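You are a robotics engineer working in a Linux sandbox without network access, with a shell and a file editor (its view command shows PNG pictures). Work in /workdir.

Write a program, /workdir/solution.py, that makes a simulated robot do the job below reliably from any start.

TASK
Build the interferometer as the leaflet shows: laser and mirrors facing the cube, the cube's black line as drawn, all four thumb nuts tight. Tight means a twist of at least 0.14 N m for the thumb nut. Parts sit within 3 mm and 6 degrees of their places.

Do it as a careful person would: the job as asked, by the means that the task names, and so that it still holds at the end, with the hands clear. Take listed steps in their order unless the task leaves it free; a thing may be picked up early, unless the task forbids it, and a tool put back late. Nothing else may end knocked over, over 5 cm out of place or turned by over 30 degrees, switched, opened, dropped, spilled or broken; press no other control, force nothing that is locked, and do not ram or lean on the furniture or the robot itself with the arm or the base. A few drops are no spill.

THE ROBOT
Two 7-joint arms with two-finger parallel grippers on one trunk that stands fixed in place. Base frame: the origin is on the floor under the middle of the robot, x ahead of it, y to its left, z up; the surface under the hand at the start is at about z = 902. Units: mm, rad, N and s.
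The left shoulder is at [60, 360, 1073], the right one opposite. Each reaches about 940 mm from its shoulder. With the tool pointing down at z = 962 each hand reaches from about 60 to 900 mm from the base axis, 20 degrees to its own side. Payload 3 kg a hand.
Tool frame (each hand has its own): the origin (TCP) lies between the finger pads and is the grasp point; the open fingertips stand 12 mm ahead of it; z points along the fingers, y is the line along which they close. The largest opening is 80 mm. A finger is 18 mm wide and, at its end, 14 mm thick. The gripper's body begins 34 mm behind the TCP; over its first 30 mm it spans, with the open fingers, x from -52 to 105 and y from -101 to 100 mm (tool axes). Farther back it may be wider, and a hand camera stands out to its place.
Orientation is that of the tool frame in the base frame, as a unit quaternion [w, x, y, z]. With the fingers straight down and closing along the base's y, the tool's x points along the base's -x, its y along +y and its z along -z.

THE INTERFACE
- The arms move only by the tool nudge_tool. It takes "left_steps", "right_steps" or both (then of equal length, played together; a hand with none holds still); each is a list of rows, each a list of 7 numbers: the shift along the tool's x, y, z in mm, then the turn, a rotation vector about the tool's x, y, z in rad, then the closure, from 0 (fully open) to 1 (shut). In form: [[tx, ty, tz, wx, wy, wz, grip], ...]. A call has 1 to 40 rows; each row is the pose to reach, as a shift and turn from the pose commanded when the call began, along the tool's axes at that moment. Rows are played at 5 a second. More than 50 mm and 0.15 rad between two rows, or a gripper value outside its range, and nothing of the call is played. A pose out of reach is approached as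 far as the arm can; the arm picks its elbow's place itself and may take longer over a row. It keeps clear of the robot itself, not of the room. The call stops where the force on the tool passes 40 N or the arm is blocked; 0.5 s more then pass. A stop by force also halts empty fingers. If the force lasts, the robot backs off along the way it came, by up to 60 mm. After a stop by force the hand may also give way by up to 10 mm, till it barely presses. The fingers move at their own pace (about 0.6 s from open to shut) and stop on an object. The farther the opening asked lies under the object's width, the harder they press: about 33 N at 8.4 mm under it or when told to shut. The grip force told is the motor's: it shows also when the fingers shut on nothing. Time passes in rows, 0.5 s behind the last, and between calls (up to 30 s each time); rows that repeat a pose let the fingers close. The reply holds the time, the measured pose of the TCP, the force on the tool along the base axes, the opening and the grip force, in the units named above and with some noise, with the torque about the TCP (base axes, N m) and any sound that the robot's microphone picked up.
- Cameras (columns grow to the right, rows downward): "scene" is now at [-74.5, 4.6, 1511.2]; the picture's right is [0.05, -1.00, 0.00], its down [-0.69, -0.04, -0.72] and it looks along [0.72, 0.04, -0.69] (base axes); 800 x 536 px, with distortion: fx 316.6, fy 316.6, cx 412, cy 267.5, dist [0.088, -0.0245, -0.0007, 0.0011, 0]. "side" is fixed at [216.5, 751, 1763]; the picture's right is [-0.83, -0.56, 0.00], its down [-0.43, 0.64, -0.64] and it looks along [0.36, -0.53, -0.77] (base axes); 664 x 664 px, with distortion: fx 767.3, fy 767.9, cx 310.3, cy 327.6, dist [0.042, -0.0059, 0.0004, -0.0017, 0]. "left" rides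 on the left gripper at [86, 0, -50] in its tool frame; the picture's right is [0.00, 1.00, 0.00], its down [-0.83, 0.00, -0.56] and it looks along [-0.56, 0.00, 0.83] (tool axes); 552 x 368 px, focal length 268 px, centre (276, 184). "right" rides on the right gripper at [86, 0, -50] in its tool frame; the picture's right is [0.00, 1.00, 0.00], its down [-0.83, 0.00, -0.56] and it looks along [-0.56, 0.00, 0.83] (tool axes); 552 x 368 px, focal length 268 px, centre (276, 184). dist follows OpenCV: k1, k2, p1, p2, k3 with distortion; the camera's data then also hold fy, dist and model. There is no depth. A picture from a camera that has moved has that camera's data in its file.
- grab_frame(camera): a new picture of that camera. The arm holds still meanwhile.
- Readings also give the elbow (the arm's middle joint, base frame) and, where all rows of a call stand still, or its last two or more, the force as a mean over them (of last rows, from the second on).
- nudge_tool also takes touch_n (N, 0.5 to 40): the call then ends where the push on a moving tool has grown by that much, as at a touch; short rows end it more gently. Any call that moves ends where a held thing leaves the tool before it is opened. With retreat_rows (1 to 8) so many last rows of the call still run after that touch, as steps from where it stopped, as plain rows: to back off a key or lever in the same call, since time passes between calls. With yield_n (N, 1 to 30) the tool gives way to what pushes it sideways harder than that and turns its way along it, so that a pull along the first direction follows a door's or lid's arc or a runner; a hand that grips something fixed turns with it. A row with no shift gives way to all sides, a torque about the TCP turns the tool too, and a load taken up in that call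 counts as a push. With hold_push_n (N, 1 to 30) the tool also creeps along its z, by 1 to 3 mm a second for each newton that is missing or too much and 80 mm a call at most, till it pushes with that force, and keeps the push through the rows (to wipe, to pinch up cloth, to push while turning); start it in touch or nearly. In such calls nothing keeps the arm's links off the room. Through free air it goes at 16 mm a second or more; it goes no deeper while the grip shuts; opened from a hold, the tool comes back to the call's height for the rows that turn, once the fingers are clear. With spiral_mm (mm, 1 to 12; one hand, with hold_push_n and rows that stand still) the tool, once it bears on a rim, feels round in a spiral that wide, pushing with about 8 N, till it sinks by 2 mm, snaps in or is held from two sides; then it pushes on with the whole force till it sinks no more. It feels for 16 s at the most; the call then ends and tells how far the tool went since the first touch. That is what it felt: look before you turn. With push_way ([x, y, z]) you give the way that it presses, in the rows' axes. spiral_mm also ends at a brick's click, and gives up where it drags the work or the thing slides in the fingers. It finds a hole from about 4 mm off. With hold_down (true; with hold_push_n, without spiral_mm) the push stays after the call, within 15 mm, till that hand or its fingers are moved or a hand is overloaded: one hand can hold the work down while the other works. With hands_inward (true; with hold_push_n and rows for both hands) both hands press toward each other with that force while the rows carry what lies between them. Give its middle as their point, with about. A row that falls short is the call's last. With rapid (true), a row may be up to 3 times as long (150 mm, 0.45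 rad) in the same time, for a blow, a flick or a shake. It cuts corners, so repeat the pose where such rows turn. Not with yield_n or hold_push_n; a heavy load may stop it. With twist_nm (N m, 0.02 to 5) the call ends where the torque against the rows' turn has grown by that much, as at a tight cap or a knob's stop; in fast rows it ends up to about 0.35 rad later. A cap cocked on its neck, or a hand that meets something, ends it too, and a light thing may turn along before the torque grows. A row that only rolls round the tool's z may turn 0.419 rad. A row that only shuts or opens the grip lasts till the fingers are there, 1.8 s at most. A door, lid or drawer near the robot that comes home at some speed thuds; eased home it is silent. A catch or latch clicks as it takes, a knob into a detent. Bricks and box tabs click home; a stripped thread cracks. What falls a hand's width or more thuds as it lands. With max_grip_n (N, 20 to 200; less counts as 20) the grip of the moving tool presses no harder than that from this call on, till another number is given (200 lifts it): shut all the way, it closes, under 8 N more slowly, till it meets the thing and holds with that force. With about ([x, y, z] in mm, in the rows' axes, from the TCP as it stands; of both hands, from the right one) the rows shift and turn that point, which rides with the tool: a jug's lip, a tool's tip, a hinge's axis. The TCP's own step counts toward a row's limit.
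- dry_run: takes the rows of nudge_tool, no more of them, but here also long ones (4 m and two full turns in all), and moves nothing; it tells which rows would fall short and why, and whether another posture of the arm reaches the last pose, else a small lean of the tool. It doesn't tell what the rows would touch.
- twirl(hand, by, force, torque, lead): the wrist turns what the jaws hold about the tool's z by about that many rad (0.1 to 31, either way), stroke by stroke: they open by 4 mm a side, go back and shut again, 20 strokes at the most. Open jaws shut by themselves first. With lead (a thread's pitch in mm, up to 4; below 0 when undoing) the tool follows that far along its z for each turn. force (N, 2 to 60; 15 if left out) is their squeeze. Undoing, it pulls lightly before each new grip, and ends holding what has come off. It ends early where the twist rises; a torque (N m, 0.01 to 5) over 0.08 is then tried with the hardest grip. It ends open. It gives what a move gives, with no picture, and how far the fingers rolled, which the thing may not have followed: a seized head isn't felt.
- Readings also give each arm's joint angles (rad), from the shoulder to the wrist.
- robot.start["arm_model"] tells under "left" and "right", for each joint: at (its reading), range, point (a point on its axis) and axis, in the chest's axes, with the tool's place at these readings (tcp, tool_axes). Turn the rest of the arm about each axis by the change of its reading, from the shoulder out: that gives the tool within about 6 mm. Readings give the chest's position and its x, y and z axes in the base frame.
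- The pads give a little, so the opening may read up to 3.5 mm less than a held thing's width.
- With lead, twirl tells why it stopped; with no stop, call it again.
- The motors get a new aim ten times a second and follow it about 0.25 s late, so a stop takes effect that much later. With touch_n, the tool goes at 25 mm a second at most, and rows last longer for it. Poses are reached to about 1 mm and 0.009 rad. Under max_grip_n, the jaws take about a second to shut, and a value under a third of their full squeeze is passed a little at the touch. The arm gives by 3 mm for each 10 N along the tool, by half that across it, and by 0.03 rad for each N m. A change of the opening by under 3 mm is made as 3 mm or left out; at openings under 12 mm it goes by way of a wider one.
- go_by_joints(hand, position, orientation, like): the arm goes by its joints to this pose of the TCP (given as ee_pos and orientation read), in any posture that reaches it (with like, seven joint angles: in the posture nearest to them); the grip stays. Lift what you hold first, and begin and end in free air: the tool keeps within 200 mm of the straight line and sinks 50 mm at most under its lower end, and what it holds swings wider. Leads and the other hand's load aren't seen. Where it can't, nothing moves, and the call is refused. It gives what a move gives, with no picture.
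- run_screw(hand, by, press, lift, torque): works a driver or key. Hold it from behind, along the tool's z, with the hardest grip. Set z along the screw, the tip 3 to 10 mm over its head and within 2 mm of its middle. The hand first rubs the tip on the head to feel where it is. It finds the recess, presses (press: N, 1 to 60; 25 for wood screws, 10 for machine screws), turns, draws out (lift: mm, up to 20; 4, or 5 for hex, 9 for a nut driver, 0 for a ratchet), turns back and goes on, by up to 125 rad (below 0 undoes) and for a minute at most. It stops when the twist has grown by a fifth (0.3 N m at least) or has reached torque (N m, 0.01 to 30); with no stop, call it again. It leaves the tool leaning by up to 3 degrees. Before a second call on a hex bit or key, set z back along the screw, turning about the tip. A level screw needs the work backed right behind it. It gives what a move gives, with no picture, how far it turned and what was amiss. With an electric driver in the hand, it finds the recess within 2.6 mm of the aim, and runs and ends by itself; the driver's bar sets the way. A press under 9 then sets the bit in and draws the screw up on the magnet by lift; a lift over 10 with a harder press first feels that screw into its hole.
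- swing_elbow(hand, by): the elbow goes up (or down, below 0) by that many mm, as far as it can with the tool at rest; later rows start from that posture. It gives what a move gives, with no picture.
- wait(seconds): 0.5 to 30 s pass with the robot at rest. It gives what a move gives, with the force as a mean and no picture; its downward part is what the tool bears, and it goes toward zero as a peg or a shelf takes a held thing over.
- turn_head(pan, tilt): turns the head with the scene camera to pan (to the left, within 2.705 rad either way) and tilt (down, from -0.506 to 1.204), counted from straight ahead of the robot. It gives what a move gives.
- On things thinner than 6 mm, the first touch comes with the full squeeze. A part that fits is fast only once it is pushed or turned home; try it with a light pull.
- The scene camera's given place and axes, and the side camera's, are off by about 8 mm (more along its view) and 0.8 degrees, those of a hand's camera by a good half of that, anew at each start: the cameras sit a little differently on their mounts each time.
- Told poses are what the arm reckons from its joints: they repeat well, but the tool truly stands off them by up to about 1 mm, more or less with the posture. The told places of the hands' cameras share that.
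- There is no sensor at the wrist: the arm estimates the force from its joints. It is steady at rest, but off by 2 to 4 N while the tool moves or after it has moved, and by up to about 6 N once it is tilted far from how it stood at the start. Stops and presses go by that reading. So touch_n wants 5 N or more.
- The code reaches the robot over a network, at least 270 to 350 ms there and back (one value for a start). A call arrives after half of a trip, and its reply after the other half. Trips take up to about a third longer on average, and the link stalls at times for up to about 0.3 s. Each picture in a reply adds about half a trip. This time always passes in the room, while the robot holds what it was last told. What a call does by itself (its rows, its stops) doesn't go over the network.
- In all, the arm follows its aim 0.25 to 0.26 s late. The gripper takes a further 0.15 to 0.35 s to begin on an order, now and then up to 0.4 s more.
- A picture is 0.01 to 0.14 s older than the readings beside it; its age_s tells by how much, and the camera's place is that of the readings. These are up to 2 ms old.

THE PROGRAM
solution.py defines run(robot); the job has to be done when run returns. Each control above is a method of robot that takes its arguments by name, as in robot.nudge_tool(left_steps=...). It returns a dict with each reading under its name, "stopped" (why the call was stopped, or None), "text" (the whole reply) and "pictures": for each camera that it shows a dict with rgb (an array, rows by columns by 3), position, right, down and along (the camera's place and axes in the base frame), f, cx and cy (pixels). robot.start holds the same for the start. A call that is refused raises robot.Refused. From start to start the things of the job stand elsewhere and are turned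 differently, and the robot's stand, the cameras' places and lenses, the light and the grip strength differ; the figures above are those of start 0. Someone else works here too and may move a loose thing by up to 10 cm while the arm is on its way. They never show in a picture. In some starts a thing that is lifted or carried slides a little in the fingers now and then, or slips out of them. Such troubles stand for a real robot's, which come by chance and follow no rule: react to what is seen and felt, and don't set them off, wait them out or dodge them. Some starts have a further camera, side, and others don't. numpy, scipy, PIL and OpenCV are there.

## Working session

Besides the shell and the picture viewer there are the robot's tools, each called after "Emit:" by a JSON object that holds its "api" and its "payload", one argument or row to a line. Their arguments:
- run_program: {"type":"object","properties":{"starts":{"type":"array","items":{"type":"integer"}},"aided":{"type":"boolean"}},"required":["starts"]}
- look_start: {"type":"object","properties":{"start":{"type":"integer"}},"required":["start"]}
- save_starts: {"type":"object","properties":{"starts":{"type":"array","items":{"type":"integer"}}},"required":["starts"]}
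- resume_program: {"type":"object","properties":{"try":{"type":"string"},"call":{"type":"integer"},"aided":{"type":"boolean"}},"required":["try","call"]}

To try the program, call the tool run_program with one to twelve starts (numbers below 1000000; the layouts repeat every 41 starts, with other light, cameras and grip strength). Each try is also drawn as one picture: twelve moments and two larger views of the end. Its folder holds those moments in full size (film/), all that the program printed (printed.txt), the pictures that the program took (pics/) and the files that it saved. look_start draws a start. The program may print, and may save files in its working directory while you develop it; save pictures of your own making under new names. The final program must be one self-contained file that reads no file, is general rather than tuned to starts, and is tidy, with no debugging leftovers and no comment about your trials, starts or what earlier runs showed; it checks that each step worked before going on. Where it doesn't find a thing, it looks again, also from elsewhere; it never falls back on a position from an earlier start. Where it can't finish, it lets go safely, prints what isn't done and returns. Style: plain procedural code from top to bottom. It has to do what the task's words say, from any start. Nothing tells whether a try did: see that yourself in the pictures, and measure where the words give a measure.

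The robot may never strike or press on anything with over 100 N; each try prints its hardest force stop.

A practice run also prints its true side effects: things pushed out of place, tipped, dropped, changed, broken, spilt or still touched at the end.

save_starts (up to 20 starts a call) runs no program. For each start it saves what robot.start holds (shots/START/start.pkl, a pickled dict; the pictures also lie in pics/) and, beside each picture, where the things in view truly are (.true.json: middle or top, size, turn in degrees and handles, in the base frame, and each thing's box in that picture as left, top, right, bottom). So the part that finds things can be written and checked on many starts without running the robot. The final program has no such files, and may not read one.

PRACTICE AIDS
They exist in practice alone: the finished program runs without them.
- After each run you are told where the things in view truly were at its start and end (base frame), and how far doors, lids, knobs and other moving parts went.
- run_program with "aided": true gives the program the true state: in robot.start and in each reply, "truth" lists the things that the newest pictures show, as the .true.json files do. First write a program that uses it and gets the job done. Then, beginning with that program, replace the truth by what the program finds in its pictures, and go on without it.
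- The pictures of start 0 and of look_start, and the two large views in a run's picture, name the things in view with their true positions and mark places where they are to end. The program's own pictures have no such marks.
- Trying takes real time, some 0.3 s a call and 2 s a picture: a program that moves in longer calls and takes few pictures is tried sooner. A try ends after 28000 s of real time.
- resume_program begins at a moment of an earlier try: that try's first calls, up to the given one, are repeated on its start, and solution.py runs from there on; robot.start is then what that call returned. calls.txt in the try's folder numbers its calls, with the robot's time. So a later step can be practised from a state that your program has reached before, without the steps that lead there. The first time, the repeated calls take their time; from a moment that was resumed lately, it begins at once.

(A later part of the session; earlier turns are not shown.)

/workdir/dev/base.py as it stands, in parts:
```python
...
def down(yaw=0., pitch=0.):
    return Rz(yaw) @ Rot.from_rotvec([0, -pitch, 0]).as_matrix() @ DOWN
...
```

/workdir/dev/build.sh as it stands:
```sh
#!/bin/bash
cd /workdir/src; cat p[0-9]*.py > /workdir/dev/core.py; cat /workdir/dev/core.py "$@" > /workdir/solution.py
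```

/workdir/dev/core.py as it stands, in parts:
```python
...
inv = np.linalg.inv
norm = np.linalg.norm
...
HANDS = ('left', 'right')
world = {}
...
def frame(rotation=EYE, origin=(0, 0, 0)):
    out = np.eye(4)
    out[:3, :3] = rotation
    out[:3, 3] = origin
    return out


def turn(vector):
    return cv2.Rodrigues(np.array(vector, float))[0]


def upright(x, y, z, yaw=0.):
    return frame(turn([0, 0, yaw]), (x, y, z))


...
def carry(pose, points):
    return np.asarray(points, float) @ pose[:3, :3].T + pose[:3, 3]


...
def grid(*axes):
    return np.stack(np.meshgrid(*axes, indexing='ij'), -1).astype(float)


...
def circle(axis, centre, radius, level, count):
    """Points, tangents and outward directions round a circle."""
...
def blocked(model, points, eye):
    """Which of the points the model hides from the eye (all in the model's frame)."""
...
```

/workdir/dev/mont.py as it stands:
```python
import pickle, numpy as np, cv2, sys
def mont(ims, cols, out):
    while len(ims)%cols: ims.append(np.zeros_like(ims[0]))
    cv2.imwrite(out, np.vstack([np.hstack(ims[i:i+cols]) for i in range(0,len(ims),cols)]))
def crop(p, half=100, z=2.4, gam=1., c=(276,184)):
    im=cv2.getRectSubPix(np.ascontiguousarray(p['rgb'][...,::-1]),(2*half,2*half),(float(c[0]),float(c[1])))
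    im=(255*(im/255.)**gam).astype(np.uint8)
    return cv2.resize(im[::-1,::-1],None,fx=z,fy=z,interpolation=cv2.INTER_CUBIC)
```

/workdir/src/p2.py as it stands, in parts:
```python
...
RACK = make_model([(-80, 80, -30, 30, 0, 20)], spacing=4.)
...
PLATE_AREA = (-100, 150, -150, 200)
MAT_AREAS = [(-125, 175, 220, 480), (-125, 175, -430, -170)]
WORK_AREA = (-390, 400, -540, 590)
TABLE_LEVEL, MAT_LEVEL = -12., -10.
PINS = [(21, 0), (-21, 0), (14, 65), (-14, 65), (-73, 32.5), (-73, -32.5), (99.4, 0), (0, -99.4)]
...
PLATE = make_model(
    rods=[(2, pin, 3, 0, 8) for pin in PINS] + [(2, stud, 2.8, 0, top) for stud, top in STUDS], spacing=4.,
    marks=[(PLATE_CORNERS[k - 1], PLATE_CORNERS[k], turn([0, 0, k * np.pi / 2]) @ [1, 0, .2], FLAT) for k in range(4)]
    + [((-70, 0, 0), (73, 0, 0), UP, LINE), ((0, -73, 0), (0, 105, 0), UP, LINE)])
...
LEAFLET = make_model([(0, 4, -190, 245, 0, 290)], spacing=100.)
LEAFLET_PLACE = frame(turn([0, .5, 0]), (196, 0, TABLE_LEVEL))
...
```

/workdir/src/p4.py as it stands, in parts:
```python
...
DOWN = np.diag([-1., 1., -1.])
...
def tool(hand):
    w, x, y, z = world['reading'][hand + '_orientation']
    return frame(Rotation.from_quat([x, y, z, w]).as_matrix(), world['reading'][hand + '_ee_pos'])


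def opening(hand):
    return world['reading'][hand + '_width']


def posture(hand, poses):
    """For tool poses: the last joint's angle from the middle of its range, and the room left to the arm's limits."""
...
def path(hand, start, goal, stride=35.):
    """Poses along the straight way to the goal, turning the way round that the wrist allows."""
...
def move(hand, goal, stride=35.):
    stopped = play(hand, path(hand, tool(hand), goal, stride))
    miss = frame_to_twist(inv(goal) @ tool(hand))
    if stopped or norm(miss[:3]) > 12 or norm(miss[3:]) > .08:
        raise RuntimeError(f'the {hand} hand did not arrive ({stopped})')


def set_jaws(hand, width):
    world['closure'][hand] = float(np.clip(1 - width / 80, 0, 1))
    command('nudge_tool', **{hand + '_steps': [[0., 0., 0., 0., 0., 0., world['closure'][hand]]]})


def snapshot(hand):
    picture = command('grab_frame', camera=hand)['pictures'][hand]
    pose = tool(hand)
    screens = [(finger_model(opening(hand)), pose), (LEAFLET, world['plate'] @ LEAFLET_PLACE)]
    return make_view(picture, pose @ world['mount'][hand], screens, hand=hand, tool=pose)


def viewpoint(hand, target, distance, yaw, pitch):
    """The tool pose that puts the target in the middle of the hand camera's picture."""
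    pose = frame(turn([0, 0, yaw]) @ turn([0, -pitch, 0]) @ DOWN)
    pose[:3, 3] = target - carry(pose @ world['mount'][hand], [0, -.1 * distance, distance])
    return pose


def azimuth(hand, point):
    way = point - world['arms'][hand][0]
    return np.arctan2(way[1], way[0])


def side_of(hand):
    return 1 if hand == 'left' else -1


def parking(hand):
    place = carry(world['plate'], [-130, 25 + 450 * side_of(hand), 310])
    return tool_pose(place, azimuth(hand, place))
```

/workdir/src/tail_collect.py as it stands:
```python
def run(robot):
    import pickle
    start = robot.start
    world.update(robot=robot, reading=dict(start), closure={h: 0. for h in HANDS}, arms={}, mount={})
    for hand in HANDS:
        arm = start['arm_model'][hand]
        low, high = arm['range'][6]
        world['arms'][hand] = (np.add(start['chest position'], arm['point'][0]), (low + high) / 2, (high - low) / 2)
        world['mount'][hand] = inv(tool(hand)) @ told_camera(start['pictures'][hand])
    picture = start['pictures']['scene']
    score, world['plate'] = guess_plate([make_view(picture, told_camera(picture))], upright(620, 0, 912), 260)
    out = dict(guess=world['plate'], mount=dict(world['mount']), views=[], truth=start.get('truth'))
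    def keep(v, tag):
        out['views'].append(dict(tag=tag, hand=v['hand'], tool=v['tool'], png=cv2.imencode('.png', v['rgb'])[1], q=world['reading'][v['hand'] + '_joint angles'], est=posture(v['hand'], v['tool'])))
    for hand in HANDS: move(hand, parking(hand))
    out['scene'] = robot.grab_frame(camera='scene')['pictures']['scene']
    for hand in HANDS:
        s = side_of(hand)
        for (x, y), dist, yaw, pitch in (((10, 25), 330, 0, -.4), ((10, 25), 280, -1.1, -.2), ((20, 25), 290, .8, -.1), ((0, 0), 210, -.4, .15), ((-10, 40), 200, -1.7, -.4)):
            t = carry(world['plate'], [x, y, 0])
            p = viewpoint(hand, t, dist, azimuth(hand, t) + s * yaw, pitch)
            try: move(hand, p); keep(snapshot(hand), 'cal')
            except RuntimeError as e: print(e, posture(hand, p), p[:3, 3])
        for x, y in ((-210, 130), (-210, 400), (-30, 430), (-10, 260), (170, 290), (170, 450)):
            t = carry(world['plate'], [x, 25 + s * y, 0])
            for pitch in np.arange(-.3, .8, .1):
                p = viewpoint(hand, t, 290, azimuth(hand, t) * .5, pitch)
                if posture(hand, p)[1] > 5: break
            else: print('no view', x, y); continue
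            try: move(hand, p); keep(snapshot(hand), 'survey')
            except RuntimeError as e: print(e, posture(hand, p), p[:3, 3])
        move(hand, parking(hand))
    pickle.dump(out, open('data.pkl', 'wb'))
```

```bash
cd /workdir/src
python - <<'E'
s=open('p4.py').read()
i=s.index('def viewpoint('); j=s.index('def azimuth(')
s=s[:i]+s[j:]
open('p4.py','w').write(s)
E
cat > p5.py <<'E'
# Keeping clear of things

MAP_CORNER, MAP_SIZE = np.array([-520, -700]), (1150, 1450)
MARGINS = (1.5, 3, 5, 8, 14)


def skin(boxes, spacing):
    """Points on the faces of boxes."""
    points = []
    for box in np.reshape(boxes, (-1, 3, 2)):
        block = grid(*[np.linspace(low, high, int((high - low) / spacing) + 2) for low, high in box]).reshape(-1, 3)
        points.append(block[(block[:, :, None] == box).any((1, 2))])
    return np.vstack(points)


HAND_BODY = np.vstack(
    [skin([(-23, 23, -103, 103, -60, -33), (-54, -23, -18, 18, -86, -45), (73, 114, -17, 17, -86, -46)], 8),
     skin([(-32, 32, -103, 103, -106, -68), (32, 73, -17, 17, -106, -68)], 14)]
    + [circle(2, (0, 0), 99, level, 30)[0] for level in range(-270, -119, 30)])
FINGER = skin([(-9.5, 9.5, 0, 15, -9, 12), (-11, 11, 3, 21, -21, -13), (-12, 12, 7, 28, -33, -25)], 5)


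def hand_points(width):
    finger = FINGER + [0, width / 2, 0]
    return np.vstack([finger, finger * [1, -1, 1], HAND_BODY])


def within(area, x, y):
    return (x > area[0]) & (x < area[1]) & (y > area[2]) & (y < area[3])


def ground_level(x, y):
    """The height of table, mats and plate in the plate's frame."""
    on_mat = within(MAT_AREAS[0], x, y) | within(MAT_AREAS[1], x, y)
    return np.where(within(PLATE_AREA, x, y), 0., np.where(on_mat, MAT_LEVEL, TABLE_LEVEL))


def solids(*without):
    """Everything that stands on the bench as (model, pose) pairs."""
    found = [(thing['model'], thing['pose']) for thing in world['things']
             if thing['pose'] is not None and not any(thing is other for other in without)]
    return found + ([(RACK, world['rack'])] if world['rack'] is not None else [])


def height_maps(*without):
    """For each margin, how high the hand has to stay above each place of the bench."""
    x, y = np.ogrid[:MAP_SIZE[0], :MAP_SIZE[1]]
    x, y = x + MAP_CORNER[0], y + MAP_CORNER[1]
    ground = ground_level(x, y).astype(np.float32)
    height = np.full(MAP_SIZE, -50, np.float32)
    for area, level in FURNITURE:
        height[within(area, x, y)] = level
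    height = np.where(within((194, 470, -192, 247), x, y), np.minimum((x - 194) / .55 + TABLE_LEVEL, 250), height)
    height = height.astype(np.float32)
    for model, pose in solids(*without) + [(PLATE, world['plate'])]:
        for piece in model['pieces']:
            points = carry(inv(world['plate']) @ pose, piece)
            cells = np.round(points[:, :2] - MAP_CORNER).astype(np.int32)
            low, high = np.clip([cells.min(0), cells.max(0) + 1], 0, MAP_SIZE)
            patch = height[low[0]:high[0], low[1]:high[1]]
            if patch.size:
                outline = cv2.convexHull(np.ascontiguousarray((cells - low)[:, ::-1], np.int32))
                covered = cv2.fillConvexPoly(np.zeros(patch.shape, np.uint8), outline, 1) > 0
                patch[covered] = np.maximum(patch[covered], points[:, 2].max())
    maps = []
    for margin in MARGINS:
        disc = cv2.getStructuringElement(cv2.MORPH_ELLIPSE, (2 * int(margin) + 1,) * 2)
        maps.append(np.maximum(cv2.dilate(height, disc) + margin * .7, cv2.dilate(ground, disc) + 2))
    return maps


def clearance(maps, poses, points):
    """For each pose, the widest margin that points riding with it keep from everything (0 if they touch)."""
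    poses = (inv(world['plate']) @ np.reshape(poses, (-1, 4, 4))).astype(np.float32)
    result = np.zeros(len(poses))
    for first in range(0, len(poses), 200):
        some = poses[first:first + 200]
        moved = some[:, :3, :3] @ points.T.astype(np.float32) + some[:, :3, 3:]
        row, column = [np.clip(moved[:, k] - MAP_CORNER[k] + .5, 0, MAP_SIZE[k] - 1).astype(np.int32) for k in (0, 1)]
        cell = row * MAP_SIZE[1] + column
        for margin, height in zip(MARGINS, maps):
            result[first:first + 200][(moved[:, 2] > height.ravel()[cell]).all(1)] = margin
    return result


def travel(hand, goal, load=None):
    """Go to the goal over everything on the bench. A load is a held thing."""
    start, points = tool(hand), hand_points(opening(hand))
    if load:
        points = np.vstack([points, carry(load['held'], load['model']['edges'][:, :3])])
    maps = height_maps(load)
    best = (0, None)
    options = itertools.product((None, 0, 30, 70, 130), *[(0, 50, 120, 220, -70)] * 2)
    for lift, *pulls in sorted(options, key=lambda o: -1 if o[0] is None else 2 * o[0] + abs(o[1]) + abs(o[2])):
        stops = [start, goal]
        if lift is not None:
            for end, pull in zip((start, goal), pulls):
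                way = azimuth(hand, end[:3, 3])
                rise = max(start[2, 3], goal[2, 3]) + lift - end[2, 3]
                stops.insert(-1, upright(-pull * np.cos(way), -pull * np.sin(way), rise) @ end)
        elif any(pulls):
            continue
        poses = np.vstack([path(hand, a, b, 12.) for a, b in zip(stops, stops[1:])])
        if posture(hand, poses)[1].min() < min(0, *posture(hand, np.array([start, goal]))[1]) - 3:
            continue
        from_ends = np.minimum(*[norm((poses - end)[:, :3] @ [[100, 0], [0, 100], [0, 0], [1, 1]], axis=1).max(1) for end in (start, goal)])
        worst = (clearance(maps, poses, points) + np.maximum(MARGINS[-1] - from_ends / 3, 0)).min()
        if worst > best[0]:
            best = (worst, stops)
        if worst >= MARGINS[-1]:
            break
    if best[1] is None:
        raise RuntimeError(f'no free way for the {hand} hand')
    for previous, stop in zip(best[1], best[1][1:]):
        if not np.allclose(previous, stop, atol=.01):
            move(hand, stop, 25. if load else 40.)


def viewpoint(hand, target, distance, yaw, pitch, maps):
    """The free tool pose most like the wished one that has the target in the middle of the camera's picture.

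    The yaw counts from the arm's own direction, the pitch from fingers straight down. Returns cost and pose.
    """
    changes = grid(np.arange(-12, 12) * np.pi / 12, np.arange(-.6, .85, .1) - pitch, [1, .85, 1.2]).reshape(-1, 3)
    heading = azimuth(hand, target) + yaw
    poses = np.array([frame(turn([0, 0, heading + a]) @ turn([0, -pitch - b, 0]) @ DOWN) for a, b, _ in changes])
    aims = carry(world['mount'][hand], np.outer(changes[:, 2] * distance, [0, -.1, 1]))
    poses[:, :3, 3] = target - (poses[:, :3, :3] @ aims[:, :, None])[:, :, 0]
    cost = .5 * abs(changes[:, 0]) + abs(changes[:, 1]) + 2 * abs(changes[:, 2] - 1)
    order = [k for k in np.argsort(cost) if posture(hand, poses[k])[1] > 5 and leaves_room(hand, poses[k])]
    for k in order:
        eye = (poses[k] @ world['mount'][hand])[:3, 3]
        to_leaflet = inv(world['plate'] @ LEAFLET_PLACE)
        hidden = blocked(LEAFLET, carry(to_leaflet, target[None]), carry(to_leaflet, eye))[0]
        if not hidden and clearance(maps, poses[k], hand_points(80))[0] >= MARGINS[-1]:
            return cost[k], poses[k]
    return np.inf, None


def leaves_room(hand, poses):
    """Whether tool poses stay on their side of the other, parked hand."""
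    other = parking(other_hand(hand))[:3, 3]
    return side_of(hand) * (poses[..., 1, 3] - other[1]) > 170


def take_turn(hand):
    """Park the other hand, so that this one has the bench to itself."""
    other = other_hand(hand)
    if norm(tool(other)[:3, 3] - parking(other)[:3, 3]) > 20:
        travel(other, parking(other))


def look(hand, target, distance, yaw=0., pitch=-.2):
    """Take a picture of a place with the empty hand. Returns a list with the view, empty if there is none to be had."""
    pose = viewpoint(hand, target, distance, yaw, pitch, height_maps())[1]
    if pose is None:
        return []
    take_turn(hand)
    if world['closure'][hand] > 0:
        set_jaws(hand, 80)
    travel(hand, pose)
    return [snapshot(hand)]


E
python - <<'E'
s=open('p4.py').read()
s=s.replace("def parking(hand):","def other_hand(hand):\n    return HANDS[hand == 'left']\n\n\ndef parking(hand):")
open('p4.py','w').write(s)
s=open('p2.py').read()
s=s.replace("TABLE_LEVEL, MAT","FURNITURE = [((-999, 999, 595, 999), 45), ((-999, 999, -999, -545), 45), ((430, 999, 340, 560), 330),\n             ((-999, -360, 585, 999), 999), ((-999, -360, -999, -535), 999)]\nTABLE_LEVEL, MAT")
open('p2.py','w').write(s)
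s=open('tail_collect.py').read()
s=s.replace("arms={}, mount={})","arms={}, mount={}, things=[], rack=None)")
i=s.index("            p = viewpoint(hand, t, dist"); j=s.index("        for x, y in ((-210")
s=s[:i]+"            for v in look(hand, t, dist, s * yaw, pitch): keep(v, 'cal')\n"+s[j:]
i=s.index("            for pitch in np.arange(-.3"); j=s.index("        move(hand, parking(hand))\n    pickle")
s=s[:i]+"            for v in look(hand, t, 290, -.5 * azimuth(hand, t), -.3): keep(v, 'survey')\n"+s[j:]
s=s.replace("        move(hand, parking(hand))\n    pickle","    pickle")
open('tail_collect.py','w').write(s)
E
cd /workdir; dev/build.sh tail_collect.py; cat > dev/t4.py <<'E'
import sys; sys.path.insert(0,'dev')
from core import *
import pickle
from mont import mont
np.set_printoptions(precision=2,suppress=True,linewidth=170)
d=pickle.load(open('runs/008_start1/data.pkl','rb'))
for v in d['views']:
    mid=-.785 if v['hand']=='left' else .785
    print(v['tag'],v['hand'],v['tool'][:3,3],'j7',round(v['q'][6]-mid,2),'est',np.array(v['est']),'q4',v['q'][3],'q6',v['q'][5])
mont([cv2.imdecode(v['png'],1)[::-1,::-1,::-1] for v in d['views'] if v['tag']=='survey'],3,'v/a.png')
E
python dev/t4.py
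```

```text
cal left [ 662.3  -57.9 1114. ] j7 -0.27 est [-0.3   0.19] q4 0.745 q6 1.703
cal left [ 640.4  -74.2 1121. ] j7 1.59 est [ 1.61 10.8 ] q4 0.918 q6 1.604
cal left [ 633.6  -62.5 1043.2] j7 0.34 est [ 0.32 70.75] q4 1.543 q6 1.007
cal left [ 614.3  -80.9 1031.3] j7 -0.56 est [-0.61 73.73] q4 1.422 q6 1.234
survey left [ 450.5   58.9 1124.3] j7 1.06 est [  1.07 124.12] q4 1.909 q6 1.541
survey left [ 452.   332.1 1124.5] j7 0.88 est [  0.81 122.75] q4 2.229 q6 1.527
survey left [ 632.4  362.8 1123.5] j7 0.73 est [ 0.78 96.87] q4 1.56 q6 1.637
survey left [ 651.8  190.9 1123.1] j7 0.88 est [ 0.92 59.33] q4 1.335 q6 1.703
survey left [ 768.8  226.4 1118.2] j7 0.82 est [ 0.88 30.18] q4 1.115 q6 1.452
survey left [ 769.   380.9 1117.4] j7 0.69 est [ 0.77 43.26] q4 1.222 q6 1.403
cal right [ 661.4  -73.9 1114.8] j7 -1.76 est [ 1.81 62.64] q4 1.358 q6 1.473
cal right [ 642.8  -56.5 1121.1] j7 0.03 est [-0.01 73.05] q4 1.428 q6 1.415
cal right [ 629.3 -115.9 1043.6] j7 -1.25 est [ 1.26 57.32] q4 1.962 q6 0.871
cal right [ 618.6  -19.2 1031. ] j7 -2.07 est [ 2.14 52.63] q4 1.684 q6 1.175
survey right [ 452.9 -194.8 1123.8] j7 -0.65 est [  0.62 121.67] q4 2.135 q6 1.518
survey right [ 453.4 -468.3 1123.7] j7 -0.86 est [  0.9 122.2] q4 2.187 q6 1.524
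survey right [ 633.5 -499.  1122.7] j7 -0.92 est [ 0.88 81.57] q4 1.475 q6 1.658
survey right [ 651.3 -326.4 1123.1] j7 -0.77 est [ 0.76 80.91] q4 1.47 q6 1.656
survey right [ 770.8 -356.7 1116.6] j7 -0.81 est [ 0.79 39.92] q4 1.199 q6 1.415
survey right [ 770.  -511.2 1118.4] j7 -0.93 est [ 0.9 27.3] q4 1.089 q6 1.452
```

View /workdir/v/a.png

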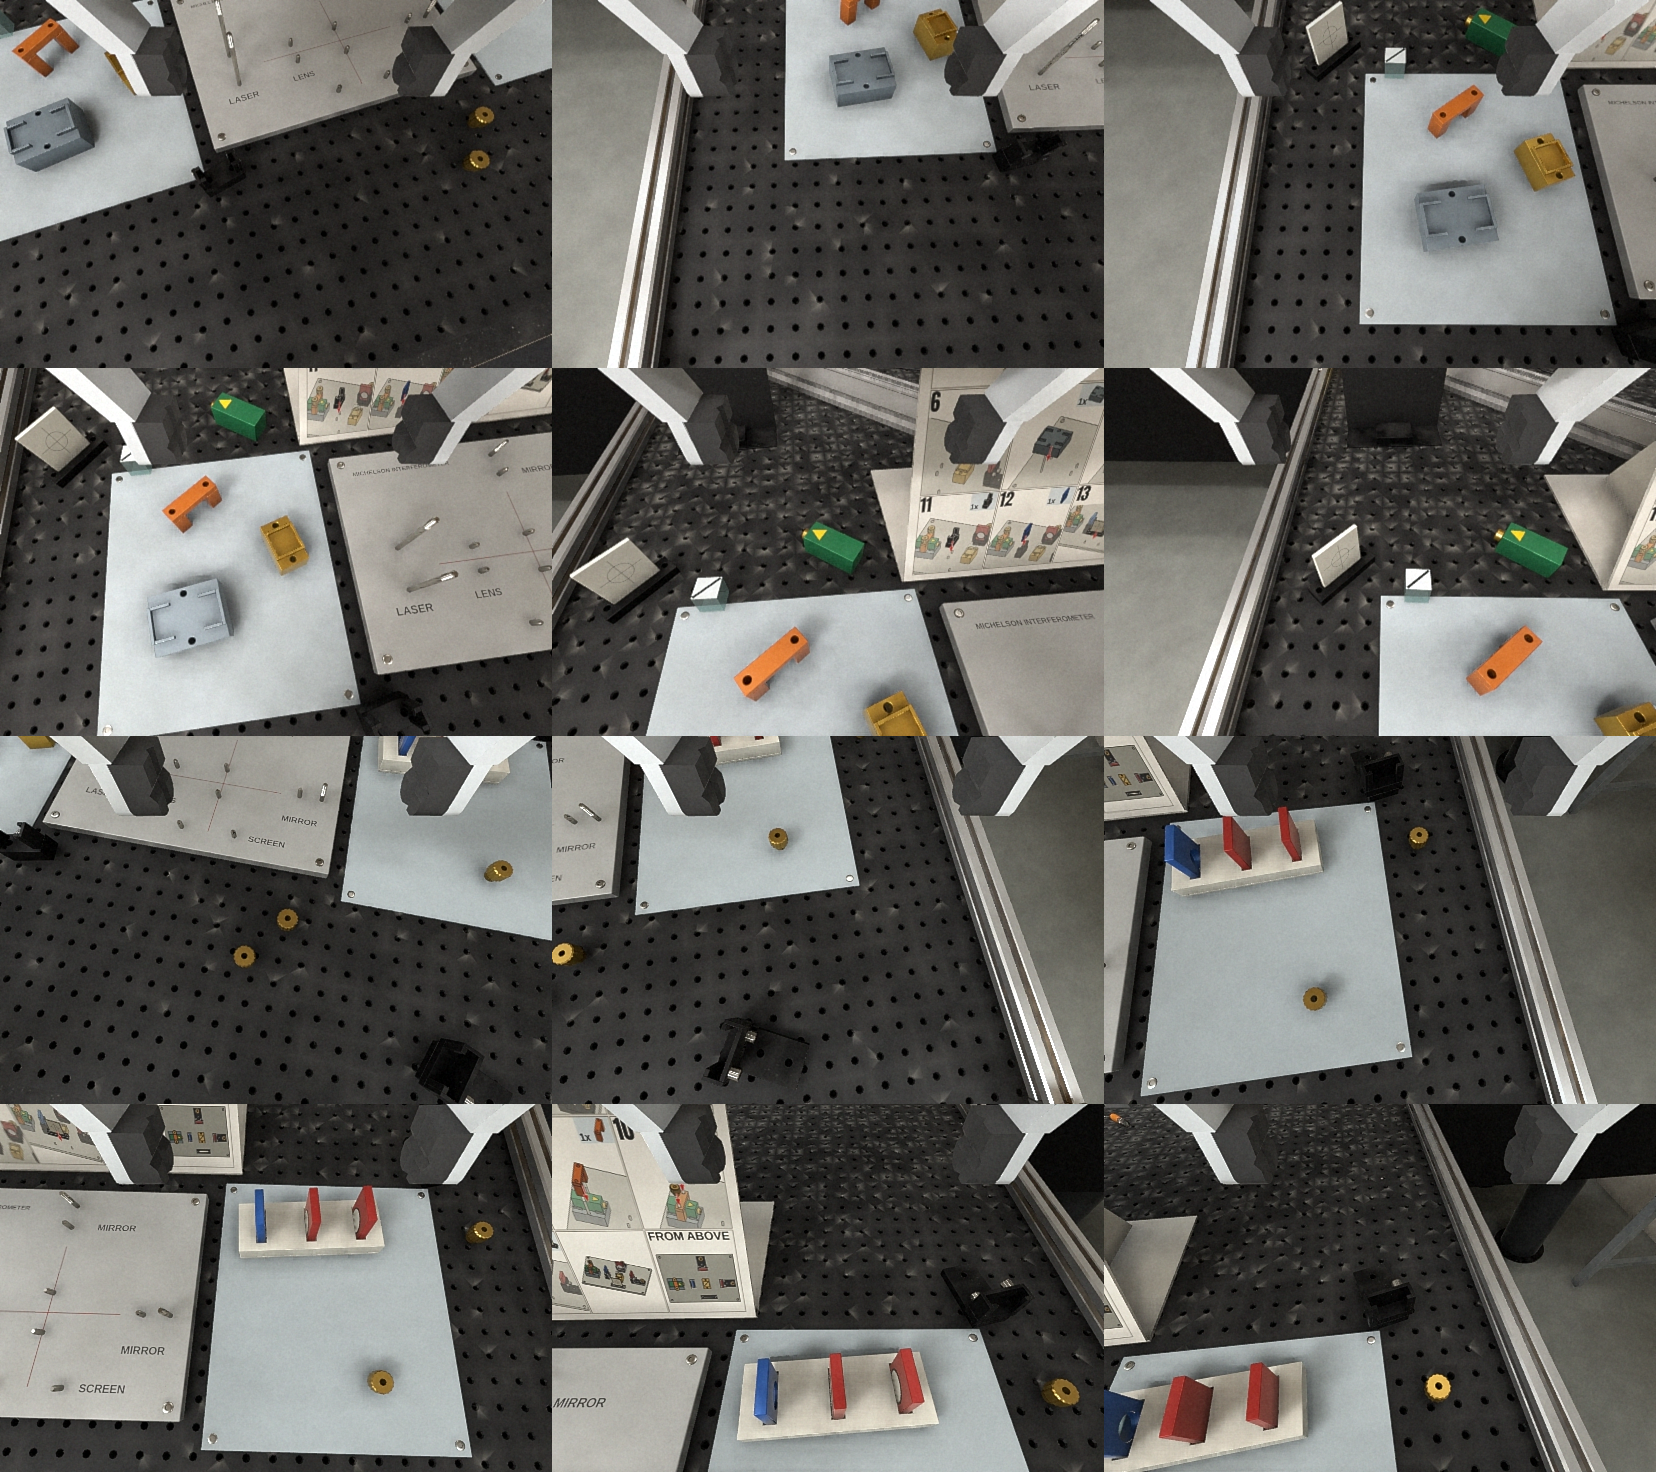

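```bash
cd /workdir/src; python - <<'E'
s=open('tail_collect.py').read()
s=s.replace("(low + high) / 2,","-np.sign(tool(hand)[:3, 2] @ arm['axis'][6]) * (low + high) / 2,")
open('tail_collect.py','w').write(s)
E
cd ..; dev/build.sh tail_collect.py
```

```text
(no output)
```

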